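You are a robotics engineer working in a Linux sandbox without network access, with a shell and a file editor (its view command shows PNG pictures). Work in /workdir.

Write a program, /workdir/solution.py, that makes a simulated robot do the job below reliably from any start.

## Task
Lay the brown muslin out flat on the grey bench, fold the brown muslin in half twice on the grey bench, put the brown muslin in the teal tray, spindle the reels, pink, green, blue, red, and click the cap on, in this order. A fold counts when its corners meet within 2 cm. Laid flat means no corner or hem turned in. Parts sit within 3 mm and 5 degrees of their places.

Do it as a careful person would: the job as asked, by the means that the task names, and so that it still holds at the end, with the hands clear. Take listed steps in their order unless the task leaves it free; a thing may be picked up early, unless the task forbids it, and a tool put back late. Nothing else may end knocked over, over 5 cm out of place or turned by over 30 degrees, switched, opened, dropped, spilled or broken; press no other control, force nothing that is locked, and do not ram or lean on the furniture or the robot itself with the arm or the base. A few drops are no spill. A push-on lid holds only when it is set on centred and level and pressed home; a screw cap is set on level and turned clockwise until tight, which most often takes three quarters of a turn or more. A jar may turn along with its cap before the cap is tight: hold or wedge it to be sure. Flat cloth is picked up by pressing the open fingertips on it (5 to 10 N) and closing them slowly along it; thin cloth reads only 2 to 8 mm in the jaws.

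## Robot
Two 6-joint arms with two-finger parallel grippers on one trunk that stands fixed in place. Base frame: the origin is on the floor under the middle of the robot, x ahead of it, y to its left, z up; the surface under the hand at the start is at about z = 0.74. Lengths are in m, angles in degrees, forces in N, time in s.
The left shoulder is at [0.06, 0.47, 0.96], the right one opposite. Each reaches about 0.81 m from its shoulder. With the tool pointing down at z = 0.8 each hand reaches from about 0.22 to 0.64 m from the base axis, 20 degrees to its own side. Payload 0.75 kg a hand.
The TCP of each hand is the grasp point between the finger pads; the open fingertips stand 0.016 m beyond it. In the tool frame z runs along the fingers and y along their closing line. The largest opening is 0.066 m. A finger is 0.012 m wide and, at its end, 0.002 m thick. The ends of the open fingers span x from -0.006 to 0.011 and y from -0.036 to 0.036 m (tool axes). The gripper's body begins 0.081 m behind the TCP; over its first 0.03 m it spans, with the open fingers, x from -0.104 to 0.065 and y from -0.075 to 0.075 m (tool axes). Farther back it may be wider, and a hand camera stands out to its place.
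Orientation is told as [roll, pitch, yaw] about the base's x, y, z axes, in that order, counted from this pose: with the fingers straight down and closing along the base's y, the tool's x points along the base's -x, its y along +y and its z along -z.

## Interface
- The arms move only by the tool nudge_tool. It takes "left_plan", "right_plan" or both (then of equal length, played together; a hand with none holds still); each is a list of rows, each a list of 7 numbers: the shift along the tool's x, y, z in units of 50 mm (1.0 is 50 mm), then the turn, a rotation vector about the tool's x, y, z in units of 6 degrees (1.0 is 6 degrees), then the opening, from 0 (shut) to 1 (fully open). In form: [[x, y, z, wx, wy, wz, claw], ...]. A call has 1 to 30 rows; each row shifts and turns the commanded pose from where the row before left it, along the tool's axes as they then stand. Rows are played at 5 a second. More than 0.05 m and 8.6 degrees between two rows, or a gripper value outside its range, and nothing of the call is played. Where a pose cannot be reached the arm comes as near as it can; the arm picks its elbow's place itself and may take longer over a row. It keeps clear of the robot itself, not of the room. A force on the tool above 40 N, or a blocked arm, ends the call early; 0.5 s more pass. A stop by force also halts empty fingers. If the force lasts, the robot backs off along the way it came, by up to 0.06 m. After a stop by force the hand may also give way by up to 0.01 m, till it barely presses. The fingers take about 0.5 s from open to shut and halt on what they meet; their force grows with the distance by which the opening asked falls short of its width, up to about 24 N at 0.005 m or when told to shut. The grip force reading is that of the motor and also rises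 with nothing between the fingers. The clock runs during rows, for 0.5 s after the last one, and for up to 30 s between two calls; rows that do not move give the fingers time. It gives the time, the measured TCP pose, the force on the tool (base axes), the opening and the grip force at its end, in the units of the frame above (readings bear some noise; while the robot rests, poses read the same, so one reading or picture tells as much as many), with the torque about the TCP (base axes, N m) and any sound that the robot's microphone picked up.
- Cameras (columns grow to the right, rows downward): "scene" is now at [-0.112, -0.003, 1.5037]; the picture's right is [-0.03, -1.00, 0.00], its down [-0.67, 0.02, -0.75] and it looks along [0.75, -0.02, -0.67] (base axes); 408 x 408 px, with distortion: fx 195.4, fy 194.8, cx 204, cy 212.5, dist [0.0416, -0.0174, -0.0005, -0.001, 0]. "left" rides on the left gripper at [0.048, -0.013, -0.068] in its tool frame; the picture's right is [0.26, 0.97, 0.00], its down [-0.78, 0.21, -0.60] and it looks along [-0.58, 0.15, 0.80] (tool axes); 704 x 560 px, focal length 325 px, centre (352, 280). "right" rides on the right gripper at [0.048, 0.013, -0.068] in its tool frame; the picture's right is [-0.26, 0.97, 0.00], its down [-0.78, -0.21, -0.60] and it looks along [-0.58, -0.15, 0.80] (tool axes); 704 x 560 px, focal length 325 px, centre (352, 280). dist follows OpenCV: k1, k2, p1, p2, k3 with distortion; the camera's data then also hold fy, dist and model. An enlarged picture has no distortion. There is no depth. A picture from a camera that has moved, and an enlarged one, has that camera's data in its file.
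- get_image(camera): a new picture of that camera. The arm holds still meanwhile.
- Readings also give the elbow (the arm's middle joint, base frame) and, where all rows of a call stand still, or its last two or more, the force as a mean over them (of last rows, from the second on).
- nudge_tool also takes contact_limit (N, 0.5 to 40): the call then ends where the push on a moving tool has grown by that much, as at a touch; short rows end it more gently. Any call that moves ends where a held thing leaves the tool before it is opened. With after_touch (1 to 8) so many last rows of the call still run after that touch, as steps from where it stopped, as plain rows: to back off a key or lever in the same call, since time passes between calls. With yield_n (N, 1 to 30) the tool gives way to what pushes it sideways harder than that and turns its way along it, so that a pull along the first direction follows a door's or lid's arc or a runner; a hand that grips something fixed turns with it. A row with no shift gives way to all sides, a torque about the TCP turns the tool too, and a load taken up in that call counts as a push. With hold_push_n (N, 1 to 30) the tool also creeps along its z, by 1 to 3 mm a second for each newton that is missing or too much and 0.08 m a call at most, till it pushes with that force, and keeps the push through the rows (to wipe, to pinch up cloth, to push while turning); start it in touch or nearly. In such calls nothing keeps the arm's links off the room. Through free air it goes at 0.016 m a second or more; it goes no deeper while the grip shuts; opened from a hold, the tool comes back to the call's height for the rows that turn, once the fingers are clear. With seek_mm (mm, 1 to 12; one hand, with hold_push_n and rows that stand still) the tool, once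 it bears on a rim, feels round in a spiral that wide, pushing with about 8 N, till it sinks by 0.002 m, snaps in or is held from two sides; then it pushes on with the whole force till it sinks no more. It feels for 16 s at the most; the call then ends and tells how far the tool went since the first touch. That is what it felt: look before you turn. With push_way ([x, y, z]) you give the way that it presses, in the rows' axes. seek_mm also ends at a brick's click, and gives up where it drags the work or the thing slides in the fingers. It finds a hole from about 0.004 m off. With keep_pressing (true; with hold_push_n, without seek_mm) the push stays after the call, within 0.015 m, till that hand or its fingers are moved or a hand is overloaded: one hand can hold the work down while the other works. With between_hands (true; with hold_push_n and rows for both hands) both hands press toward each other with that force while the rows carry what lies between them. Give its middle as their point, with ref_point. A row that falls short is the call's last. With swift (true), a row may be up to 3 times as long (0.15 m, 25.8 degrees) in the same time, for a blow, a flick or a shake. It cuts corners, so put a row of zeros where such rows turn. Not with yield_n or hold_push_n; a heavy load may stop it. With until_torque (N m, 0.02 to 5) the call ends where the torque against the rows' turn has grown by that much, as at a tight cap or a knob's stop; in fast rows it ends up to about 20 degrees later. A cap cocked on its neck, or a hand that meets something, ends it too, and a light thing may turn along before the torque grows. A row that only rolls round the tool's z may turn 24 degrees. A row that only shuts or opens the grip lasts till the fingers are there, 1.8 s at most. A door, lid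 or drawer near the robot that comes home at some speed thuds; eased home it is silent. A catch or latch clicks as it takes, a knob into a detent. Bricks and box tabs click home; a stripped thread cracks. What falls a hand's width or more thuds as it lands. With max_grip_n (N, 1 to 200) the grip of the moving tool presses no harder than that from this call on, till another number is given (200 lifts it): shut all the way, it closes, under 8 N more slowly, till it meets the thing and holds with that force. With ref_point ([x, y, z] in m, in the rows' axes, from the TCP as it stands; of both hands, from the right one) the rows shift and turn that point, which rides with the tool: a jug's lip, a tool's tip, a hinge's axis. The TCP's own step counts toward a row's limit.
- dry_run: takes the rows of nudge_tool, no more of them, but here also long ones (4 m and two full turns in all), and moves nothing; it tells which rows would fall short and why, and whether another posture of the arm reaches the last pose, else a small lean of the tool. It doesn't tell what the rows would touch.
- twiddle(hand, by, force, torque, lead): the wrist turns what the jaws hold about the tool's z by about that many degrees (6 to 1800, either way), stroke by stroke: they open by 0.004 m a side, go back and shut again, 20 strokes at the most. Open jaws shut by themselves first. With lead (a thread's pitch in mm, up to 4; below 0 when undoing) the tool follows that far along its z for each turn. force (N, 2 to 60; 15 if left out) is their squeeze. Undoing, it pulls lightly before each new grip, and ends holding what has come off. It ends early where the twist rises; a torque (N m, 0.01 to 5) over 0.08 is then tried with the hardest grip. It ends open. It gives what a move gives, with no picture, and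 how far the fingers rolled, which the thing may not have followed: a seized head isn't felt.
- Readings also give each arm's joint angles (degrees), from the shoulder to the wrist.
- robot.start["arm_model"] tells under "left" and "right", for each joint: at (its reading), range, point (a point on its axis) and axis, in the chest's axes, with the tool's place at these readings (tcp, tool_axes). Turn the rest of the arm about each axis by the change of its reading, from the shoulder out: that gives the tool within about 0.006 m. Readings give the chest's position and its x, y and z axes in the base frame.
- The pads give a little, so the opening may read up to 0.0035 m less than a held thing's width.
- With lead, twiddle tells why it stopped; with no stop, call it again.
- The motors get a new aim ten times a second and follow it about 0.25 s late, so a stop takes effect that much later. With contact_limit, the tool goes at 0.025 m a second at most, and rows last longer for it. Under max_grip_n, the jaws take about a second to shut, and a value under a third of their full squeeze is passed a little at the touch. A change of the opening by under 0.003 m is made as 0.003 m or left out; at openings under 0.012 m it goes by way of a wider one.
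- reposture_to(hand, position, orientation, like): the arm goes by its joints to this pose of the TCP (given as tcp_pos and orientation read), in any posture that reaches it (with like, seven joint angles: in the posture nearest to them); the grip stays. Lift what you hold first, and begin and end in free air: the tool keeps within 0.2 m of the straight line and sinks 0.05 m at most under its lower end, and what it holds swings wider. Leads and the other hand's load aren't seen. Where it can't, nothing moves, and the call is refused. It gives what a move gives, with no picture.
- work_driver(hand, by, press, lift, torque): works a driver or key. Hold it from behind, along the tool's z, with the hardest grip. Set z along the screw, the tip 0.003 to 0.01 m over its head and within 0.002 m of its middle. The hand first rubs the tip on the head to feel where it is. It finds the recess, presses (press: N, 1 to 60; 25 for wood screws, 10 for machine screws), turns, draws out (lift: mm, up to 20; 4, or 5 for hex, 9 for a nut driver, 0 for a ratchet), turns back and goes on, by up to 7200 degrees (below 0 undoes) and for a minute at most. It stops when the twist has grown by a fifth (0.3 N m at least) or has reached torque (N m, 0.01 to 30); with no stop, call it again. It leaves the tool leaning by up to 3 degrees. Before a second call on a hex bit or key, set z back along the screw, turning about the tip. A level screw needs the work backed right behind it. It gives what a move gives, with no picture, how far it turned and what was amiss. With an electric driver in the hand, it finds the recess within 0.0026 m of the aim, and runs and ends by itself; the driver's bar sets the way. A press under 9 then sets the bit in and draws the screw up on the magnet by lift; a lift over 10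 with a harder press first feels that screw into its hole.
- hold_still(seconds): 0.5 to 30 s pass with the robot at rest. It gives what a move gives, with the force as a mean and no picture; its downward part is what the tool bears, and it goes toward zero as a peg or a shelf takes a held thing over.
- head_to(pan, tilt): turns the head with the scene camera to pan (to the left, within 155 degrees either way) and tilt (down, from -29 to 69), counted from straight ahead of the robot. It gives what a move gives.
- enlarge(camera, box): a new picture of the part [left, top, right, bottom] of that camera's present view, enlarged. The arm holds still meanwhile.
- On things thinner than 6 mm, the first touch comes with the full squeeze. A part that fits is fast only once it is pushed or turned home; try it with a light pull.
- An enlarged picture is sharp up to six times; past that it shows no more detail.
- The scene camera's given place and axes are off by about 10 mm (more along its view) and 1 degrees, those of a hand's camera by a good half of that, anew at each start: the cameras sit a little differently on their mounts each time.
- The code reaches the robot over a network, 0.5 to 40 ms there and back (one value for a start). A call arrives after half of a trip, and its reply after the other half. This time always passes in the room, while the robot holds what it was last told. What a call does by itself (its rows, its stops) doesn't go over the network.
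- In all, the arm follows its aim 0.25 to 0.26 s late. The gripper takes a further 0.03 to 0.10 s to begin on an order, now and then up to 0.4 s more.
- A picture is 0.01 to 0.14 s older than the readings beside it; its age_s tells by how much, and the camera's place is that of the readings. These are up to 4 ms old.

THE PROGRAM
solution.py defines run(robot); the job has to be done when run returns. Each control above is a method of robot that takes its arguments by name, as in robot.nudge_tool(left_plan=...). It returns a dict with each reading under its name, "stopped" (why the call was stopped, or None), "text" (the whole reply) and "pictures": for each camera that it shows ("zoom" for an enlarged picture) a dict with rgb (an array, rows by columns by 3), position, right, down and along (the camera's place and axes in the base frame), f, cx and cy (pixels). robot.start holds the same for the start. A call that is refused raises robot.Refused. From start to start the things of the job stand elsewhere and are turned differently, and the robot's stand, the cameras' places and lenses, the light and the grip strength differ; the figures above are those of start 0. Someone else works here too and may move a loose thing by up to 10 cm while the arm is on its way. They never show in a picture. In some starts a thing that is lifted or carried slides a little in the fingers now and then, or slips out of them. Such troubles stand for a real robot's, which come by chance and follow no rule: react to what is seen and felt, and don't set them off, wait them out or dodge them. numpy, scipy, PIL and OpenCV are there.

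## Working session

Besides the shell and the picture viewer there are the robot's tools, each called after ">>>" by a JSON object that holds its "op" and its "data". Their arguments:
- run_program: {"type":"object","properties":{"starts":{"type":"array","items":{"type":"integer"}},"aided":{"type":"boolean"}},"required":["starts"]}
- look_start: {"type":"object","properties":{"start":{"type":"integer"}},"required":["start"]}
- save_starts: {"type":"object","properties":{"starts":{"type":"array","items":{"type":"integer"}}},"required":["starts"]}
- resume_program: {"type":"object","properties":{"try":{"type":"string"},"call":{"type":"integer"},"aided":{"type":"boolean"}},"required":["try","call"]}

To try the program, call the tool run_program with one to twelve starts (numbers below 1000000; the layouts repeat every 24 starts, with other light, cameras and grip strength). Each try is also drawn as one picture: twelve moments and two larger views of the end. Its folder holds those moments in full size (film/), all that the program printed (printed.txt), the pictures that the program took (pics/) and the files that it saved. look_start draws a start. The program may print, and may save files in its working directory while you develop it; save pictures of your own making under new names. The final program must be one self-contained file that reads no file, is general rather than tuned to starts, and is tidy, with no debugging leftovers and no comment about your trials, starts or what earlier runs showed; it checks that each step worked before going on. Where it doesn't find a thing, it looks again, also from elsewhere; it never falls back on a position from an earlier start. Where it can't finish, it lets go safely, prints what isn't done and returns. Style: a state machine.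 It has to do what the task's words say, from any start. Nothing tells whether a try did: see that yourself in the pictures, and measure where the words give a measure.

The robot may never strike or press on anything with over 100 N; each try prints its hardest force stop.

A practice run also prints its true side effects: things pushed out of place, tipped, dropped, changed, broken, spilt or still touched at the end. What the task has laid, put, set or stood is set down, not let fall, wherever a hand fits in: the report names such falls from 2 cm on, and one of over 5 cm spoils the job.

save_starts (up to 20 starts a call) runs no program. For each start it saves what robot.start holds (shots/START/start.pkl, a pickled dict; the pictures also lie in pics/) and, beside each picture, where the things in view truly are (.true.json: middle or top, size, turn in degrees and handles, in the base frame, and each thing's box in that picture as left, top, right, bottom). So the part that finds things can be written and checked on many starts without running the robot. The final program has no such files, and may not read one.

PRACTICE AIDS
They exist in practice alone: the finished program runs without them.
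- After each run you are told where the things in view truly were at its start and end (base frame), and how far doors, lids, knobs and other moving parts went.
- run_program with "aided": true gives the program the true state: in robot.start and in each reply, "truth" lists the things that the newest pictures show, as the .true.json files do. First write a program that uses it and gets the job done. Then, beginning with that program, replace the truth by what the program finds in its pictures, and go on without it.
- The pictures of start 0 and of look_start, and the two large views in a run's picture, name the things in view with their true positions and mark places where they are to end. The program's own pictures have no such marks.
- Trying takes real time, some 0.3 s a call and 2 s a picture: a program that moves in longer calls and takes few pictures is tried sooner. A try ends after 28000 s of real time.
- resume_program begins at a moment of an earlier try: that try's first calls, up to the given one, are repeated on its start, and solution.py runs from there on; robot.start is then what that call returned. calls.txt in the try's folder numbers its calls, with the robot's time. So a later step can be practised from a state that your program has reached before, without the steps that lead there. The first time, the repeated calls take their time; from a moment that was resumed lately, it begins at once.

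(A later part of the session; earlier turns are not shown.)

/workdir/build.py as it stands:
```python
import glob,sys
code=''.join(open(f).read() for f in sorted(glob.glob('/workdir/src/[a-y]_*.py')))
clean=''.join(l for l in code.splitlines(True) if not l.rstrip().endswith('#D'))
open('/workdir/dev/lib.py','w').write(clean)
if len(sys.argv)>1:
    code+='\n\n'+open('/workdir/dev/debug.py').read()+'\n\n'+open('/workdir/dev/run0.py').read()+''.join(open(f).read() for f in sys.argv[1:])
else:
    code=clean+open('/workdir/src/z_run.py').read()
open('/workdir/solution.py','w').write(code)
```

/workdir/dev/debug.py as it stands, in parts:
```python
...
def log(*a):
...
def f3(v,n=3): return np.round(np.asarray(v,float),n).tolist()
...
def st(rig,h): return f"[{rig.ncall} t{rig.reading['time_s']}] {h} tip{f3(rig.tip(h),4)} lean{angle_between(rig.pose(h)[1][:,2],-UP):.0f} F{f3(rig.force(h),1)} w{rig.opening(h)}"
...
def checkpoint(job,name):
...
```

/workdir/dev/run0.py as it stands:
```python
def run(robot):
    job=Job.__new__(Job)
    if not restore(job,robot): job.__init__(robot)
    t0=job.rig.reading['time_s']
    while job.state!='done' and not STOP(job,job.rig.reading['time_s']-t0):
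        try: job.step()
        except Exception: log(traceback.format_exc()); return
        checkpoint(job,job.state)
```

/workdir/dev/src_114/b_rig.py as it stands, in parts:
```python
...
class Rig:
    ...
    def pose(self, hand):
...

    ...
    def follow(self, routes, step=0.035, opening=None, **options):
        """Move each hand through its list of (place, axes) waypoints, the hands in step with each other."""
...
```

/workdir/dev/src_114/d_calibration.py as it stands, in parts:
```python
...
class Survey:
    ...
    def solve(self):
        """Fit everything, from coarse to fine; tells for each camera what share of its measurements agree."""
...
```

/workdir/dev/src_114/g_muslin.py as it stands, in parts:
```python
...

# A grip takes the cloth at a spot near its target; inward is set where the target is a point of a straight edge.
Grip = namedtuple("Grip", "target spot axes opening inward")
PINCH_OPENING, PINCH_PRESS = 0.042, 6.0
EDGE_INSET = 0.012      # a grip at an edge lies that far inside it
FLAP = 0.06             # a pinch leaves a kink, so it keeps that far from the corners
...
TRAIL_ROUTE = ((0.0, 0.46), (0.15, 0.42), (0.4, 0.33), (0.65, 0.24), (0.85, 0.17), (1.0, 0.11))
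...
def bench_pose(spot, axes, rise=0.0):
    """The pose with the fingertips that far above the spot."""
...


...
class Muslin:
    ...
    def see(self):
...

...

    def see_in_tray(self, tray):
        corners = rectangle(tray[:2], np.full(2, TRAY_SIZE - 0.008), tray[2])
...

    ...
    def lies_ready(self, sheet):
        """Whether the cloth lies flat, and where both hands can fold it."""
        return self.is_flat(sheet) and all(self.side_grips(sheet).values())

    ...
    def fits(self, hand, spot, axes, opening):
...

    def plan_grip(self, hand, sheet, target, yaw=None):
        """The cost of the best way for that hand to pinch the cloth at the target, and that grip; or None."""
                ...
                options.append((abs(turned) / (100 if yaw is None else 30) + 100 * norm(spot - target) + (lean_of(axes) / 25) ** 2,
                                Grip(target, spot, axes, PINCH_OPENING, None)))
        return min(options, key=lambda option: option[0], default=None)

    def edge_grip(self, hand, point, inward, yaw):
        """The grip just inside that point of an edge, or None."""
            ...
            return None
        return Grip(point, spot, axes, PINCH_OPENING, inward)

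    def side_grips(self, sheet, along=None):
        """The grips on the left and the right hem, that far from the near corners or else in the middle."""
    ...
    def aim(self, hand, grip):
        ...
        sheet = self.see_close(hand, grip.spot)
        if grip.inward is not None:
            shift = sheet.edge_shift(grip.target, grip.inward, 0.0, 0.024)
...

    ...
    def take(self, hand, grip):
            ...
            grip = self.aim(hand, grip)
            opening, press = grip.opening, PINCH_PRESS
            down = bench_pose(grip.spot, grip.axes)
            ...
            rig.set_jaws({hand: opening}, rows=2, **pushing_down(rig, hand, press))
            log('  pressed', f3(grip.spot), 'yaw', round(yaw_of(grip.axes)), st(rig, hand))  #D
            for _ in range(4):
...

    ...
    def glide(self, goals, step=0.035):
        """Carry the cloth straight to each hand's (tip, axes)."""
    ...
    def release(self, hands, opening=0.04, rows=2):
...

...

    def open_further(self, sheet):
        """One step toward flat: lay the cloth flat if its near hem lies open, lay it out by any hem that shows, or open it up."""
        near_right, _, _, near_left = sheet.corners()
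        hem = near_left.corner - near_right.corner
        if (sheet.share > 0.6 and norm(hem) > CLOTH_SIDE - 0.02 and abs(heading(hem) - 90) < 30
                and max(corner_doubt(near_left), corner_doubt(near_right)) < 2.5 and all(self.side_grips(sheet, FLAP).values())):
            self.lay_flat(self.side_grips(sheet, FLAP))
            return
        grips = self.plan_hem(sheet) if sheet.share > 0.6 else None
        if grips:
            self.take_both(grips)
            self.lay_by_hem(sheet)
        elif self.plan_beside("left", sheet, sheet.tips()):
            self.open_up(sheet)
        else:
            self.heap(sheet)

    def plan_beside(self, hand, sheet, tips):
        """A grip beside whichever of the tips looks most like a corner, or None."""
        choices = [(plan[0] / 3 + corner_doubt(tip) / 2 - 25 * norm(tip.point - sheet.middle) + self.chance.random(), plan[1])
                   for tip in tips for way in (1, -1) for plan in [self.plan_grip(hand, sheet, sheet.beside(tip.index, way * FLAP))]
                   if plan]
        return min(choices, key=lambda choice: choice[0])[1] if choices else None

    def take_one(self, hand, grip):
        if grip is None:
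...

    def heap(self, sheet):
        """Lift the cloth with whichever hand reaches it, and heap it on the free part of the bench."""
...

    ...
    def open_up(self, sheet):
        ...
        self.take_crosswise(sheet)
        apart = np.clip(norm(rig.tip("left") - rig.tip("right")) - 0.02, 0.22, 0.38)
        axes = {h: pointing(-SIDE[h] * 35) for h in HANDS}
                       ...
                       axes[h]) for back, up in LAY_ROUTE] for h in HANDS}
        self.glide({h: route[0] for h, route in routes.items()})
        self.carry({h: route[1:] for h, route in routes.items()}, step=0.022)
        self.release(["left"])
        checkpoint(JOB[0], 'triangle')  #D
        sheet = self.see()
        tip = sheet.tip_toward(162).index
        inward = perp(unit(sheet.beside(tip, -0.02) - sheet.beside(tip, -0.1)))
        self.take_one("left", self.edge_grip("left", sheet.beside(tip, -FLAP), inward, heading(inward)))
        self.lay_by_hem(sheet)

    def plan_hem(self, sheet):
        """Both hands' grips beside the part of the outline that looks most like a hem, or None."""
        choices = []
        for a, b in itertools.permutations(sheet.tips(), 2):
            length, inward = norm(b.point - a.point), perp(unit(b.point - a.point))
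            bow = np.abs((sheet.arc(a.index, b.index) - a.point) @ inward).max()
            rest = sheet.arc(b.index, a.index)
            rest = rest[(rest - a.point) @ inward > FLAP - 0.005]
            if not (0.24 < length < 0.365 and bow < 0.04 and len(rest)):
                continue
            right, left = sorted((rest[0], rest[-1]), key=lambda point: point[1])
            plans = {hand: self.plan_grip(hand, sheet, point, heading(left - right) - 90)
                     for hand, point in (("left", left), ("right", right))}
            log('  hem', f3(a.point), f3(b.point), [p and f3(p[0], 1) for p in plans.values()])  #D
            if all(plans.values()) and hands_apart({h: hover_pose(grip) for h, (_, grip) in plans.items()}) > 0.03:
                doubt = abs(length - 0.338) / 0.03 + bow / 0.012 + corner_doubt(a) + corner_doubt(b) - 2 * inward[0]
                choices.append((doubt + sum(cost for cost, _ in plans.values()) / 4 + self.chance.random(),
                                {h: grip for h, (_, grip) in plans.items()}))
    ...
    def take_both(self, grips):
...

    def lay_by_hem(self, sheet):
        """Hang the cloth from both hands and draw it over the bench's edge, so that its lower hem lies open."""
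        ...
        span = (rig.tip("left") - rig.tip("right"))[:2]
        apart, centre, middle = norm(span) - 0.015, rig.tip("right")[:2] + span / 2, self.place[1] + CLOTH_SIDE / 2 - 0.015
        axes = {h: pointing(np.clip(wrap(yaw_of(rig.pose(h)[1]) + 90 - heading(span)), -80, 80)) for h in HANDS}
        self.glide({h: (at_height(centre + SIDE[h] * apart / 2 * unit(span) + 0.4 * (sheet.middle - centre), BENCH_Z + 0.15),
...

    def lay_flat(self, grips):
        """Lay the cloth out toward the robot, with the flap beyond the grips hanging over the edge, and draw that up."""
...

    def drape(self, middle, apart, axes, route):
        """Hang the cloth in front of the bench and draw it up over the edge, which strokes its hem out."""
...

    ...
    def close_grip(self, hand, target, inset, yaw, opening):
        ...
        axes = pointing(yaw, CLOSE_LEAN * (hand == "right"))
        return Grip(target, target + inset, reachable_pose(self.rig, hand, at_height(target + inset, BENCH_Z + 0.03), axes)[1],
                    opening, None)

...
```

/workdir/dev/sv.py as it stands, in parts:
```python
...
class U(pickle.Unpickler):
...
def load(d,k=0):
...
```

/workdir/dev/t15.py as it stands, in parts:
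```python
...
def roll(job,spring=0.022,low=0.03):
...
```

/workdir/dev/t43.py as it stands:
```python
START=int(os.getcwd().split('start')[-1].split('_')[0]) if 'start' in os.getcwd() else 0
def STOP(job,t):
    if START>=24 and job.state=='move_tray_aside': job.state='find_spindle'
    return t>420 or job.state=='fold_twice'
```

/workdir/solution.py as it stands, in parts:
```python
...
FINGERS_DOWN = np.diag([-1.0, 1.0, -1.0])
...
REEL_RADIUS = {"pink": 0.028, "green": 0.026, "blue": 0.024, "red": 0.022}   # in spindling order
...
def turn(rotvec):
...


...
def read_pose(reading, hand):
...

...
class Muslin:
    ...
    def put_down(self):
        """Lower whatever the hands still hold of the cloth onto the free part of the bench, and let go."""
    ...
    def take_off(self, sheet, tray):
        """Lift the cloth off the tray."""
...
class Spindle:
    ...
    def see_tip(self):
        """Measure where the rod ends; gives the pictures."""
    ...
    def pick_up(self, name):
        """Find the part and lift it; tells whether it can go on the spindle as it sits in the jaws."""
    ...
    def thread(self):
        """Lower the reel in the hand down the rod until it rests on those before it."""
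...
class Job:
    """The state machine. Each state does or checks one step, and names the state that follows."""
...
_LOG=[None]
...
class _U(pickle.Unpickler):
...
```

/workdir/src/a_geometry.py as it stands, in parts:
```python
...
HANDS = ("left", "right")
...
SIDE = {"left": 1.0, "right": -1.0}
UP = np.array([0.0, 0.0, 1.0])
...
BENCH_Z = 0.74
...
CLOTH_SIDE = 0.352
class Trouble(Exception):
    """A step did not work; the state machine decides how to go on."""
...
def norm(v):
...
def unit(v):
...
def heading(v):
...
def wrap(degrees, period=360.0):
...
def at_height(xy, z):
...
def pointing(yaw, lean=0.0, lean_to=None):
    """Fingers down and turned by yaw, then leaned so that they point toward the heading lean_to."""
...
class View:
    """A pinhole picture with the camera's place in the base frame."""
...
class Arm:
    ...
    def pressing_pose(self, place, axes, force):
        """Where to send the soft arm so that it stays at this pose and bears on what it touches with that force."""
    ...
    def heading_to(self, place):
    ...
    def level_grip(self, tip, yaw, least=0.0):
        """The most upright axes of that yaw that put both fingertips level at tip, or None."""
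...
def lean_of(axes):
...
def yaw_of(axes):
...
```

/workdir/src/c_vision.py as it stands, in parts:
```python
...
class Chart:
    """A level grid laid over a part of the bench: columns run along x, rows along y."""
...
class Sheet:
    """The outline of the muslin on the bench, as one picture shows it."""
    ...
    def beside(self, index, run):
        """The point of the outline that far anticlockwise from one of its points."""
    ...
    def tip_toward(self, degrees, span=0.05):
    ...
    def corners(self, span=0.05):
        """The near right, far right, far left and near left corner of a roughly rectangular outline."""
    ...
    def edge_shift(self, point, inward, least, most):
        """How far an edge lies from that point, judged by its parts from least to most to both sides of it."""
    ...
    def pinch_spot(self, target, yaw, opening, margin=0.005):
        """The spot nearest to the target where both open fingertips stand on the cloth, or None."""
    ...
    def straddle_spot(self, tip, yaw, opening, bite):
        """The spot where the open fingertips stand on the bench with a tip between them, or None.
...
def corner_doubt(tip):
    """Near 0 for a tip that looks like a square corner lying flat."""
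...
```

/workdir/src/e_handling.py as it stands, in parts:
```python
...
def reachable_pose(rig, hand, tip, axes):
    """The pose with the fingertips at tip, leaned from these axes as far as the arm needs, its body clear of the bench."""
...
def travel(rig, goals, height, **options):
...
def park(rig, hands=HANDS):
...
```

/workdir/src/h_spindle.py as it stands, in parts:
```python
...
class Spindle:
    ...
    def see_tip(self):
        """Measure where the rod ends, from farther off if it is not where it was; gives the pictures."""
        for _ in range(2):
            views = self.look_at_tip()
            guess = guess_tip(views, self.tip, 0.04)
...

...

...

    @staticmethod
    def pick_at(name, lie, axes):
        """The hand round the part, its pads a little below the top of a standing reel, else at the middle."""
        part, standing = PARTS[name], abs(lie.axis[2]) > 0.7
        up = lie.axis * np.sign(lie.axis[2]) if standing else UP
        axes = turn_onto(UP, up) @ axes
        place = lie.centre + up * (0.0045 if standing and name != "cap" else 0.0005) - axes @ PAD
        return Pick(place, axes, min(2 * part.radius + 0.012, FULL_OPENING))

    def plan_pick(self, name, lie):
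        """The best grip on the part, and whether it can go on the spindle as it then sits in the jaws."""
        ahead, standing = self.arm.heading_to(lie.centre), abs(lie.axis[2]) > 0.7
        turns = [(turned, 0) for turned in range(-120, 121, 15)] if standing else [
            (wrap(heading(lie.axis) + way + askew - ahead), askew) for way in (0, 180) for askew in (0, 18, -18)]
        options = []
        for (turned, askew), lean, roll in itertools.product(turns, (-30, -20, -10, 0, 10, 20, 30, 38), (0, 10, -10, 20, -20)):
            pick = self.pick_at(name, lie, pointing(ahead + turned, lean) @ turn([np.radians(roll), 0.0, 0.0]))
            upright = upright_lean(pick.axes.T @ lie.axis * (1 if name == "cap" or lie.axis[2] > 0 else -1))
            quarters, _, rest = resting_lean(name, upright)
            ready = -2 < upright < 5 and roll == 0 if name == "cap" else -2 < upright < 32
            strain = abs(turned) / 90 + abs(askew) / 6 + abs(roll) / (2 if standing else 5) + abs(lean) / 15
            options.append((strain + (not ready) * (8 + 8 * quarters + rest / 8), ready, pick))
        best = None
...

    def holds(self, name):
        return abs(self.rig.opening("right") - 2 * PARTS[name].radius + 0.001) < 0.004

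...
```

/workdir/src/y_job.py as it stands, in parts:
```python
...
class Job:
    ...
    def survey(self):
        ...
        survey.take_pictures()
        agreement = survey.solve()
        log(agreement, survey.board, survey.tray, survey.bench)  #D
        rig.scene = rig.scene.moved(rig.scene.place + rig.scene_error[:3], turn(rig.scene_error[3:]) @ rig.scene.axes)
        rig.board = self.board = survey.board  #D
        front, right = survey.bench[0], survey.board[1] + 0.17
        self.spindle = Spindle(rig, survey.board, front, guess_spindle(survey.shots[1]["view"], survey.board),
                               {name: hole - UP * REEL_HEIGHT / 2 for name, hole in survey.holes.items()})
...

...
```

```bash
cd /workdir; cat > dev/ed.py <<'E'
def sub(f,a,b,n=1):
    s=open(f).read(); assert s.count(a)>=1,(f,a); assert n==0 or s.count(a)==n,(f,a,s.count(a)); open(f,'w').write(s.replace(a,b))
def cut(f,a,b,new):
    s=open(f).read(); i=s.index(a); j=s.index(b,i) if b else len(s); open(f,'w').write(s[:i]+new+s[j:])
A,B,C,D,E,F,G,H,Y=['/workdir/src/'+x+'.py' for x in 'a_geometry b_rig c_vision d_calibration e_handling f_parts g_muslin h_spindle y_job'.split()]
E
python - <<'E'
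exec(open('/workdir/dev/ed.py').read())
sub(Y,'''        agreement = survey.solve()
''','''        agreement = survey.solve()
        if min(agreement.values()) < 0.55:
            for errors in (rig.scene_error, *(arm.errors for arm in rig.arms.values())):
                errors[:] = 0.0
            raise Trouble("the cameras do not agree")
''')
cut(G,'# A grip takes the cloth','EDGE_INSET','''# The open fingers of a grip stand on both sides of a tip ("across"), on the cloth ("on"), or just inside a straight "edge".
Grip = namedtuple("Grip", "kind target spot axes opening")

PINCH_OPENING, PINCH_PRESS = 0.042, 6.0
BITE = 0.017            # a corner sticks out that far beyond a grip across it
''')
sub(G,'Grip(target, spot, axes, PINCH_OPENING, None)','Grip("on", target, spot, axes, PINCH_OPENING)')
sub(G,'Grip(point, spot, axes, PINCH_OPENING, inward)','Grip("edge", point, spot, axes, PINCH_OPENING)')
sub(G,'''        return Grip(target, target + inset, reachable_pose(self.rig, hand, at_height(target + inset, BENCH_Z + 0.03), axes)[1],
                    opening, None)''','''        axes = reachable_pose(self.rig, hand, at_height(target + inset, BENCH_Z + 0.03), axes)[1]
        return Grip("edge", target, target + inset, axes, opening)''')
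sub(G,'''    def edge_grip(self''','''    @staticmethod
    def straddles(sheet, tip, yaw):
        """Spots and openings for a grip across the tip, the best first."""
        ways = ((sheet.straddle_spot(tip, yaw, opening, share * BITE), opening)
                for share in (1.0, 0.85, 0.7) for opening in (0.064, 0.054))
        return ((spot, opening) for spot, opening in ways if spot is not None)

    def plan_tip(self, hand, sheet, tip):
        """Like plan_grip, for a grip across the tip or else as near to it as can be."""
        arm, options = self.rig.arms[hand], [self.plan_grip(hand, sheet, tip.point)]
        for turned in range(-110, 111, 10):
            yaw = arm.heading_to(tip.point) + turned
            askew = abs(wrap(yaw - heading(tip.inward), 180))
            for rank, (spot, opening) in enumerate(self.straddles(sheet, tip, yaw) if askew < 35 else ()):
                axes = arm.level_grip(at_height(spot, BENCH_Z), yaw)
                if axes is not None and self.fits(hand, spot, axes, opening):
                    options.append((askew / 40 + abs(turned) / 150 + rank / 5 + (lean_of(axes) / 25) ** 2,
                                    Grip("across", tip.point, spot, axes, opening)))
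                    break
        return min(filter(None, options), key=lambda option: option[0], default=None)

    def edge_grip(self''')
cut(G,'        if grip.inward is not None','    def holds','''        if grip.kind == "edge":
            shift = sheet.edge_shift(grip.target, unit(grip.spot - grip.target), 0.0, 0.024)
            return grip._replace(target=grip.target + shift, spot=grip.spot + shift)
        tips = [tip for tip in sheet.tips(0.024) if grip.kind == "across" and norm(tip.point - grip.target) < 0.03]
        for tip in sorted(tips, key=lambda tip: norm(tip.point - grip.target)):
            for spot, opening in self.straddles(sheet, tip, yaw_of(grip.axes)):
                if self.fits(hand, spot, grip.axes, opening):
                    return grip._replace(target=tip.point, spot=spot, opening=opening)
        spot = sheet.pinch_spot(grip.spot, yaw_of(grip.axes), PINCH_OPENING)
        if spot is None or norm(spot - grip.spot) > 0.035 or not self.fits(hand, spot, grip.axes, PINCH_OPENING):
            raise Trouble("the muslin is not where it was seen")
        return grip._replace(kind="on", spot=spot, opening=PINCH_OPENING)

''')
sub(G,'opening, press = grip.opening, PINCH_PRESS','opening, press = grip.opening, PINCH_PRESS - (grip.kind == "across")')
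sub(G,"log('  pressed', f3(grip.spot)","log('  pressed', grip.kind, f3(grip.spot)")
cut(G,'    @staticmethod\n    def is_flat','    def see_in_tray','''    @staticmethod
    def is_flat(sheet):
        tips = sheet.corners(0.15)
        sides = [norm(a.corner - b.corner) for a, b in zip(tips, tips[1:] + tips[:1])]
        return (all(abs(tip.angle - 90) < 9 and tip.crooked < 0.007 and tip.blunt < 0.008 for tip in tips)
                and min(sides) > CLOTH_SIDE - 0.017 and sheet.share > 0.94)

    def is_flat_but_near(self, sheet):
        """Whether the cloth lies flat as far as it lies on the bench, but too near to its edge."""
        _, right, left, _ = sheet.corners(0.12)
        hem, reach = left.corner - right.corner, (left.corner[0] + right.corner[0]) / 2 - self.front
        return (all(abs(tip.angle - 90) < 9 and tip.crooked < 0.007 and tip.blunt < 0.008 for tip in (left, right))
                and norm(hem) > CLOTH_SIDE - 0.017 and abs(heading(hem) - 90) < 12 and sheet.share > 0.96 * min(reach / CLOTH_SIDE, 1.0)
                and 0.22 < min(left.corner[0], right.corner[0]) - self.front < CLOTH_SIDE + 0.012)

''')
sub(G,'''        return self.is_flat(sheet) and all(self.side_grips(sheet).values())''','''        return self.is_flat(sheet) and sheet.edge[:, 0].min() > self.front + 0.003 and all(self.side_grips(sheet).values())''')
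cut(G,'    def open_further','    def take_one','''    def open_further(self, sheet):
        """One step toward flat: lay the cloth flat if its near hem lies open, lay it out by any hem that shows, or open it up."""
        near_right, far_right, far_left, near_left = sheet.corners()
        hem = near_left.corner - near_right.corner
        if self.is_flat_but_near(sheet):
            self.slide(sheet, (far_left.corner[1] + far_right.corner[1]) / 2)
        elif (sheet.share > 0.6 and norm(hem) > CLOTH_SIDE - 0.02 and abs(heading(hem) - 90) < 30
              and max(corner_doubt(near_left), corner_doubt(near_right)) < 2.5 and all(self.side_grips(sheet, FLAP).values())):
            self.lay_flat(self.side_grips(sheet, FLAP))
        elif sheet.share > 0.6 and (grips := self.plan_hem(sheet)):
            self.take_both(grips)
            self.lay_by_hem(sheet)
        elif choice := self.choose_tip(sheet, sheet.tips(), ["left"]):
            self.take_one(*choice)
            self.open_up(sheet)
        else:
            self.fetch(sheet)

    def choose_tip(self, sheet, tips, hands):
        """A hand and its grip at whichever of the tips looks most like a corner, or None."""
        choices = [(plan[0] / 3 + corner_doubt(tip) / 2 - 25 * norm(tip.point - sheet.middle) + self.chance.random(), hand, plan[1])
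                   for tip in tips for hand in hands for plan in [self.plan_tip(hand, sheet, tip)] if plan]
        return min(choices, key=lambda choice: choice[0])[1:] if choices else None

''')
cut(G,'    def heap','        apart = np.clip(norm(rig.tip("left")','''    def trail(self, hand, sheet, first, last):
        """Hang the cloth up by the hand that holds it, and trail it out between two places."""
        axes = pointing(self.rig.arms[hand].heading_to((first + last) / 2))
        route = [(at_height(first + t * (last - first), BENCH_Z + up), axes) for t, up in TRAIL_ROUTE]
        self.glide({hand: (at_height((self.rig.tip(hand)[:2] + sheet.middle) / 2, BENCH_Z + 0.22), axes)})
        self.glide({hand: route[0]})
        self.carry({hand: route[1:]}, step=0.025)

    def lay_down(self, hand):
        self.glide({hand: (at_height(self.rig.tip(hand), BENCH_Z + 0.03), pointing(yaw_of(self.rig.pose(hand)[1])))})
        self.release([hand])

    def fetch(self, sheet):
        """Lift the cloth with whichever hand reaches it, and lay it on the free part of the bench."""
        choice = self.choose_tip(sheet, sheet.tips(), HANDS)
        if choice is None:
            plans = [(*plan, hand) for hand in HANDS for point in sheet.edge[::25] for plan in [self.plan_grip(hand, sheet, point)] if plan]
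            choice = min(plans, key=lambda plan: plan[0] + self.chance.random())[:0:-1] if plans else ("left", None)
        self.take_one(*choice)
        self.trail(choice[0], sheet, *np.array([[self.front + 0.08, self.right + 0.09], [self.front + 0.26, self.right + 0.1]]))
        self.lay_down(choice[0])

    def take_crosswise(self, sheet):
        """Trail the cloth out from the left hand. It then ends in a corner, and the right hand takes it beside that."""
        first, last = np.array([self.front + 0.1, self.right + 0.05]), np.array([self.front + 0.2, self.right + 0.42])
        for _ in range(3):
            self.trail("left", sheet, first, last)
            sheet = self.see()
            end = sheet.tip_toward(heading(first - last))
            plans = [plan for way in (1, -1) for plan in [self.plan_grip("right", sheet, sheet.beside(end.index, way * FLAP))] if plan]
            log('  trail', f3(norm(end.point - last)), len(plans))  #D
            if plans and norm(end.point - last) > 0.3:
                self.take_one("right", min(plans, key=lambda plan: plan[0])[1])
                return
            self.lay_down("left")
            sheet = self.see()
            self.take_one(*self.choose_tip(sheet, [sheet.tip_toward(heading(first - last))], ["left"]) or ("left", None))
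        raise Trouble("the muslin does not trail out")

    def open_up(self, sheet):
        """Lay the cloth out as a triangle; the left hand then changes over to the hem that juts out of it."""
        rig = self.rig
        self.take_crosswise(sheet)
''')
sub(G,'self.heap(sheet)','self.fetch(sheet)')
sub(G,'''self.place[1] + CLOTH_SIDE / 2 - 0.015
        axes = {h: pointing(np.clip''','''self.place[1] + CLOTH_SIDE / 2 + 0.005
        axes = {h: pointing(np.clip''')
cut(G,'        for _ in range(2):\n            self.glide({h: route[0]','    def drape(self','''        self.glide({h: route[0] for h, route in routes.items()})
        self.carry({h: route[1:] for h, route in routes.items()}, step=0.022)
        checkpoint(JOB[0], 'overhang')  #D
        self.slide(self.see(), middle)

    def slide(self, sheet, middle):
        """Press the fingertips on the cloth behind its far corners, and slide it on until it lies well on the bench."""
        rig, strokes = self.rig, {}
        for hand, behind in (("left", 0.06), ("right", 0.09)):
            side = sheet.edge[SIDE[hand] * (sheet.edge[:, 1] - middle) > 0.08]
            far = max(side[:, 0].max(initial=0.0), self.front + 0.21)
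            spots = [np.array([x - behind, middle + SIDE[hand] * (CLOTH_SIDE / 2 - 0.035)])
                     for x in np.linspace(far, self.place[0] + CLOTH_SIDE, 5)]
            axes = reachable_pose(rig, hand, at_height(spots[-1], BENCH_Z + 0.002), pointing(rig.arms[hand].heading_to(spots[2])))[1]
            strokes[hand] = [rig.arms[hand].pressing_pose(*bench_pose(spot, axes), -(2.5 + lean_of(axes) / 10) * UP) for spot in spots]
        for hand, ((place, axes), *_) in strokes.items():
            if rig.jaws[hand] == 0:
                self.let_go([hand], 0.03)
            travel(rig, {hand: (place + 0.025 * UP, axes)}, 0.83, opening={hand: 0.008})
            rig.follow({hand: [(place, axes)]}, step=0.01, pressing=True)
            log('  press', st(rig, hand))  #D
        rig.follow({h: stroke[1:] for h, stroke in strokes.items()}, step=0.012, pressing=True)
        log('  drawn', *[st(rig, h) for h in HANDS])  #D
        rig.follow({h: [(stroke[-1][0] + 0.05 * UP, stroke[-1][1])] for h, stroke in strokes.items()}, step=0.015)
        park(rig)

''')
E
python build.py dev/t43.py; python -c "import sys; print(sys.version)"; export OMP_NUM_THREADS=1; cat dev/crop2.py | head -20; grep -h -A1 -E '^s[0-9]+ share (0\.9|1\.)' runs/114_start3/log.txt | cut -c1-250 | head
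```

```text
3.13.15 (main, Aug  5 2026, 12:25:43) [GCC 15.3.0]
import sys,pickle,glob,os,numpy as np,cv2
exec(open('/workdir/dev/lib.py').read())
ims=[]
cell=float(os.environ.get('CELL',0.001)); run=sys.argv[1]
for a in sys.argv[2:]:
    s,n=a.split(':'); f=f'/workdir/runs/{run}_start{s}/s{n}.pkl'
    D,T=pickle.load(open(f,'rb')); v=View.__new__(View); v.__dict__=D
    c=np.array(T['brown muslin']['centre'][:2]) if 'brown muslin' in T else np.array([0.47,0.1])
    ch=Chart(c-0.215,c+0.215,cell); ch.shape=(int(0.43/cell),)*2
    im=np.ascontiguousarray(ch.draw(v,v.rgb,BENCH_Z).transpose(1,0,2)[::-1,::-1,::-1])
    cv2.putText(im,a,(2,14),0,0.5,(0,0,255),1); ims.append(im)
n=int(os.environ.get('N',4))
cv2.imwrite('/workdir/view/a.png',np.vstack([np.hstack((ims[i:i+n]+[np.zeros_like(ims[0])]*n)[:n]) for i in range(0,len(ims),n)]))
s258 share 1.01 (0.231,-0.030 a96 c0.6 b0.6) (0.576,-0.050 a91 c2.2 b5.0) (0.593,0.297 a97 c1.7 b1.5) (0.249,0.320 a97 c0.8 b1.3)
     true [[0.574, -0.052, 0.741], [0.224, -0.031, 0.739], [0.247, 0.32, 0.741], [0.597, 0.296, 0.741]] open 0.99 top 0.748
--
s259 share 1.01 (0.231,-0.031 a96 c0.6 b0.8) (0.576,-0.050 a91 c2.2 b5.0) (0.593,0.296 a98 c1.7 b1.1) (0.249,0.320 a97 c0.8 b1.4)
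     true [[0.574, -0.052, 0.741], [0.224, -0.031, 0.739], [0.247, 0.32, 0.741], [0.597, 0.296, 0.741]] open 0.99 top 0.748
```

```bash
cd /workdir; export OMP_NUM_THREADS=1; cat > /tmp/f1.py <<'E'
exec(open('/workdir/dev/sv.py').read())
def log(*a): pass
for d in sorted(glob.glob('/workdir/runs/1[01][0-9]_start*')):
    cks=sorted(glob.glob(d+'/ck_*.pkl'))
    if not cks or not os.path.exists(d+'/log.txt'): continue
    try: state,T0=U(open(cks[0],'rb')).load(); m=state['muslin']
    except Exception as e: continue
    last=None
    for l in open(d+'/log.txt'):
        w=l.split()
        if l[0]=='s' and len(w)>2 and w[1]=='share' and float(w[2])>0.8 and (last is None or int(w[0][1:])>last+3):
            last=int(w[0][1:])
            D,T=pickle.load(open(f'{d}/{w[0]}.pkl','rb')); v=View.__new__(View); v.__dict__=D
            sh=Sheet(v,Chart((m.front-0.002,-0.45),(0.95,0.7),0.0015),m.near,0.004); t=T['brown muslin']
            c=np.array(t['own_corners']); sides=np.linalg.norm(c-np.roll(c,1,0),axis=1); dg=[norm(c[0]-c[2]),norm(c[1]-c[3])]
            a,b=m.is_flat(sh),m.is_flat_but_near(sh)
            good=sides.min()>0.34
            if a or b or good: print(d[14:],w[0],'flat' if a else '-','near' if b else '-','true',f3(sides.min()),f3(min(dg)),t['lies_open'],t['top_z'],'zmin',c[:,2].min(),'share',f3(sh.share,2),[(round(p.angle),round(p.crooked*1000),round(p.blunt*1000)) for p in sh.corners(0.15)])
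E
python /tmp/f1.py; sed -i 's/    return t>420 or job.state==.fold_twice./    return t>900 or (START<24 and job.state=="find_spindle")/' dev/t43.py; cat dev/t43.py
```

```text
104_start14 s137 flat near true 0.345 0.49 0.96 0.752 zmin 0.741 share 0.98 [(92, 2, 1), (89, 1, 0), (90, 1, 0), (91, 2, 3)]
110_start1 s159 flat - true 0.334 0.48 0.96 0.756 zmin 0.741 share 0.98 [(98, 3, 5), (86, 2, 3), (91, 2, 3), (95, 3, 8)]
110_start1 s275 flat - true 0.321 0.469 0.94 0.765 zmin 0.741 share 0.97 [(95, 2, 5), (91, 4, 5), (89, 1, 5), (92, 4, 4)]
111_start1 s185 flat near true 0.343 0.489 0.99 0.754 zmin 0.732 share 1.01 [(94, 3, 6), (88, 2, 0), (91, 2, 4), (93, 1, 0)]
111_start1 s217 flat near true 0.343 0.489 0.99 0.754 zmin 0.733 share 1.01 [(94, 3, 6), (88, 2, 0), (91, 2, 3), (93, 1, 0)]
112_start1 s159 flat - true 0.334 0.48 0.96 0.756 zmin 0.741 share 0.98 [(98, 3, 5), (86, 2, 4), (91, 2, 3), (95, 3, 8)]
114_start12 s162 flat near true 0.347 0.488 0.97 0.75 zmin 0.735 share 0.97 [(91, 1, 0), (92, 5, 0), (92, 3, 4), (88, 1, 0)]
114_start12 s201 flat near true 0.346 0.489 0.98 0.75 zmin 0.736 share 0.98 [(91, 1, 0), (90, 5, 0), (91, 3, 3), (89, 1, 0)]
114_start3 s258 flat near true 0.349 0.495 0.99 0.748 zmin 0.739 share 1.01 [(94, 1, 0), (89, 4, 5), (90, 5, 6), (93, 3, 4)]
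114_start7 s158 - near true 0.339 0.49 0.97 0.751 zmin 0.73 share 0.97 [(94, 1, 0), (90, 5, 5), (91, 2, 0), (90, 4, 3)]
114_start7 s196 - near true 0.338 0.487 0.96 0.749 zmin 0.713 share 0.95 [(94, 1, 0), (91, 4, 5), (90, 1, 0), (83, 2, 7)]
114_start7 s234 - near true 0.312 0.468 0.94 0.75 zmin 0.691 share 0.93 [(98, 1, 0), (91, 2, 5), (90, 3, 0), (80, 1, 10)]
START=int(os.getcwd().split('start')[-1].split('_')[0]) if 'start' in os.getcwd() else 0
def STOP(job,t):
    if START>=24 and job.state=='move_tray_aside': job.state='find_spindle'
    return t>900 or (START<24 and job.state=="find_spindle")
```

```bash
cd /workdir; export OMP_NUM_THREADS=1; cat > dev/mock.py <<'E'
# kinematic stand-in for smoke tests: python dev/mock.py after a debug build
import os,sys,glob
os.makedirs('/tmp/mock_start0',exist_ok=True); os.chdir('/tmp/mock_start0')
exec(open('/workdir/solution.py').read())
_LOG[0]=sys.stdout
def save(*a): pass
def checkpoint(*a): pass
def snap(*a): pass
def peek(*a): pass
class Fake:
    class Refused(Exception): pass
    def __init__(s,reading): s.r=dict(reading); s.width={'left':0.002,'right':0.002}
    def nudge_tool(s,left_plan=None,right_plan=None,**k):
        for h,plan in (('left',left_plan),('right',right_plan)):
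            if plan is None: continue
            p,a=read_pose(s.r,h)
            for row in plan:
                row=np.array(row); assert norm(row[:3])<=1.0001 and norm(row[3:6])*6<=8.6 and 0<=row[6]<=1,row
                p=p+a@row[:3]*0.05; a=a@turn(np.radians(row[3:6]*6)); s.r['time_s']=round(s.r['time_s']+0.2,1)
            s.r[h+'_tcp_pos']=p; s.r[h+'_orientation']=Rotation.from_matrix(a@FINGERS_DOWN.T).as_euler('xyz',degrees=True); s.r[h+'_opening']=max(row[6]*0.066,s.width[h])
        s.r['stopped']=None; s.r['text']=''; return dict(s.r)
def load(d,k=0):
    job=Job.__new__(Job); state,T=_U(open(sorted(glob.glob(d+'/ck_*.pkl'))[k],'rb')).load(); job.__dict__.update(state); job.rig.robot=Fake(job.rig.reading); JOB[0]=job; return job
def view(f):
    D,T=pickle.load(open(f,'rb')); v=View.__new__(View); v.__dict__=D; return v
E
cat > /tmp/m1.py <<'E'
exec(open('/workdir/dev/mock.py').read())
R='/workdir/runs/114_start'
for s,n in ((0,None),(2,None),(7,'s158'),(7,'s123')):
    job=load(R+str(s)); m=job.muslin; f=sorted(glob.glob(R+f'{s}/s*.pkl'))[0] if n is None else R+f'{s}/{n}.pkl'
    job.rig.scene_view=lambda *a,**k: view(f); job.rig.look=lambda h: view(f)
    print('=====',s,n); t=time.time()
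    try:
        if s==2: m.take_off(m.see(),np.array([0.45,0.3,0.0]))
        else: m.open_further(m.see())
    except Trouble as e: print('TROUBLE',e); m.put_down()
    print(round(time.time()-t,1))
job=load(R+'36'); sp=job.spindle; ns=iter([])
def feed(*a):
    it=iter(a); job.rig.look=lambda h: view(R+f'36/r{next(it):03d}.pkl')
ck=[(int(l.split()[0]),l.split()[1]) for l in open(R+'36/ck.txt')]; rs=sorted(int(f[-7:-4]) for f in glob.glob(R+'36/r*.pkl')); print(ck,rs)
feed(*rs[:2]); sp.see_tip()
job.rig.robot.width['right']=0.055; feed(*rs[2:12]); sp.pick_up('pink')
try: sp.thread()
except Trouble as e: print('TROUBLE',e); sp.put_away()
sp.threaded=list(REEL_RADIUS); feed(204,206,282,284); sp.see_tip(); print(sp.cap_gap()); job.rig.robot.width['right']=0; sp.press_cap(0.005)
feed(204,206); print(sp.cap_gap())
E
python /tmp/m1.py 2>&1 | cut -c1-170
```

```text
===== 0 None
  pressed across [0.538, 0.066] yaw -59 [53 t71.3] left tip[0.5289, 0.0764, 0.7165] lean9 F[2.7, 0.4, 1.4] w0.064
  shut [55 t74.1] left tip[0.5391, 0.0667, 0.7626] lean12 F[2.7, 0.4, 1.4] w0.002
  trail 0.454 2
  pressed on [0.484, -0.099] yaw 27 [66 t86.5] right tip[0.4783, -0.1032, 0.7269] lean2 F[-1.5, 0.2, 0.3] w0.042
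  shut [68 t88.7] right tip[0.4882, -0.0938, 0.7716] lean1 F[-1.5, 0.2, 0.3] w0.002
   stretch 0.398 0.019 -0.2
   stretch 0.417 0.019 -0.2
   stretch 0.435 0.019 -0.2
  pressed edge [0.516, -0.004] yaw -37 [85 t112.3] left tip[0.503, 0.0062, 0.7123] lean20 F[2.7, 0.4, 1.4] w0.042
  shut [87 t114.5] left tip[0.5142, -0.0045, 0.7623] lean24 F[2.7, 0.4, 1.4] w0.002
  lay rough 0.081
   stretch 0.101 0.019 -0.2
   stretch 0.12 0.019 -0.2
   stretch 0.139 0.019 -0.2
   stretch 0.159 0.019 -0.2
   stretch 0.178 0.02 -0.2
   stretch 0.198 0.02 -0.2
   stretch 0.218 0.02 -0.2
   stretch 0.238 0.02 -0.2
   stretch 0.258 0.02 -0.2
   stretch 0.278 0.02 -0.2
   stretch 0.298 0.02 -0.2
   stretch 0.318 0.02 -0.2
2.3
===== 2 None
  pressed on [0.58, 0.137] yaw -30 [53 t71.2] left tip[0.57, 0.1408, 0.723] lean6 F[-1.4, -0.2, -0.5] w0.042
  shut [55 t73.4] left tip[0.5839, 0.1328, 0.7725] lean10 F[-1.4, -0.2, -0.5] w0.002
2.6
===== 7 s158
  press [47 t68.9] left tip[0.5775, 0.2568, 0.7331] lean0 F[-0.9, 0.5, -0.1] w0.008
  press [49 t72.9] right tip[0.5245, -0.0301, 0.7249] lean25 F[-0.4, -0.3, -0.7] w0.008
  drawn [50 t74.9] left tip[0.6015, 0.2578, 0.7323] lean1 F[-0.9, 0.5, -0.1] w0.008 [50 t74.9] right tip[0.5687, -0.0333, 0.7219] lean24 F[-0.4, -0.3, -0.7] w0.008
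0.3
===== 7 s123
  pressed edge [0.404, 0.27] yaw -94 [53 t75.5] left tip[0.3975, 0.2725, 0.7326] lean1 F[-0.9, 0.5, -0.1] w0.042
  shut [55 t77.5] left tip[0.4094, 0.2666, 0.7642] lean1 F[-0.9, 0.5, -0.1] w0.002
  pressed edge [0.382, -0.054] yaw 86 [62 t79.7] right tip[0.3778, -0.0605, 0.728] lean2 F[-0.4, -0.3, -0.7] w0.042
  shut [64 t81.7] right tip[0.386, -0.049, 0.7694] lean1 F[-0.4, -0.3, -0.7] w0.002
  lay fine 0.322
  press [71 t102.1] left tip[0.5761, 0.2619, 0.7329] lean1 F[-0.9, 0.5, -0.1] w0.008
  press [75 t107.1] right tip[0.5388, -0.0269, 0.7173] lean27 F[-0.4, -0.3, -0.7] w0.008
  drawn [76 t108.7] left tip[0.6016, 0.2629, 0.732] lean1 F[-0.9, 0.5, -0.1] w0.008 [76 t108.7] right tip[0.5665, -0.0301, 0.7148] lean26 F[-0.4, -0.3, -0.7] w0.008
0.8
[(45, 'move_tray_aside'), (49, 'thread_reel'), (82, 'check_reel'), (86, 'thread_reel'), (116, 'check_reel'), (120, 'thread_reel'), (145, 'check_reel'), (149, 'thread_reel
   tip score 0.61
   tip [0.5112, -0.1965, 0.8612] 0.86
   lie [0.2962, -0.1057, 0.7572] [-0.0, 0.19, 0.98] 0.96 0.93
  pick pink yaw 58 lean 11 True
   hover [-0.3, 0.2, -0.1] 0.96
   gripped [62 t77.6] right tip[0.2944, -0.1058, 0.7541] lean11 F[-0.7, 0.5, 0.5] w0.055
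   in hand [5.8, 0.1, 9.0] [-0.006, -0.007, -1.0] 0.99 1 was [2.9, -0.0, 12.0]
   over [-0.3, 0.4, 13.2] 9.0
   entered [-1.7, 0.2, -15.3] [67 t83.0] right tip[0.5117, -0.195, 0.8509] lean1 F[-0.7, 0.5, 0.5] w0.055
   seated [1.6, 2.3, 7.9] [73 t85.8] right tip[0.5149, -0.193, 0.7762] lean1 F[-0.7, 0.5, 0.5] w0.055
   tip score 0.69
   tip [0.5145, -0.1937, 0.8615] 0.94
   threaded 4 [0.8, 0.1, -0.3] 1.0 0.78
   cap [0.3, 0.3, -0.0] 2.9 0.98
-2.8750346140693495e-05
   pressed [87 t94.6] right tip[0.5156, -0.1926, 0.8811] lean0 F[-0.7, 0.5, 0.5] w0.0
   threaded 4 [-0.2, -0.2, -0.1] 0.7 0.96
   cap [-1.4, -2.8, 9.4] 10.1 0.06
None
```

```bash
cd /workdir; sed -i 's/t>900/t>640/' dev/t43.py; python build.py dev/t43.py
```

```text
(no output)
```

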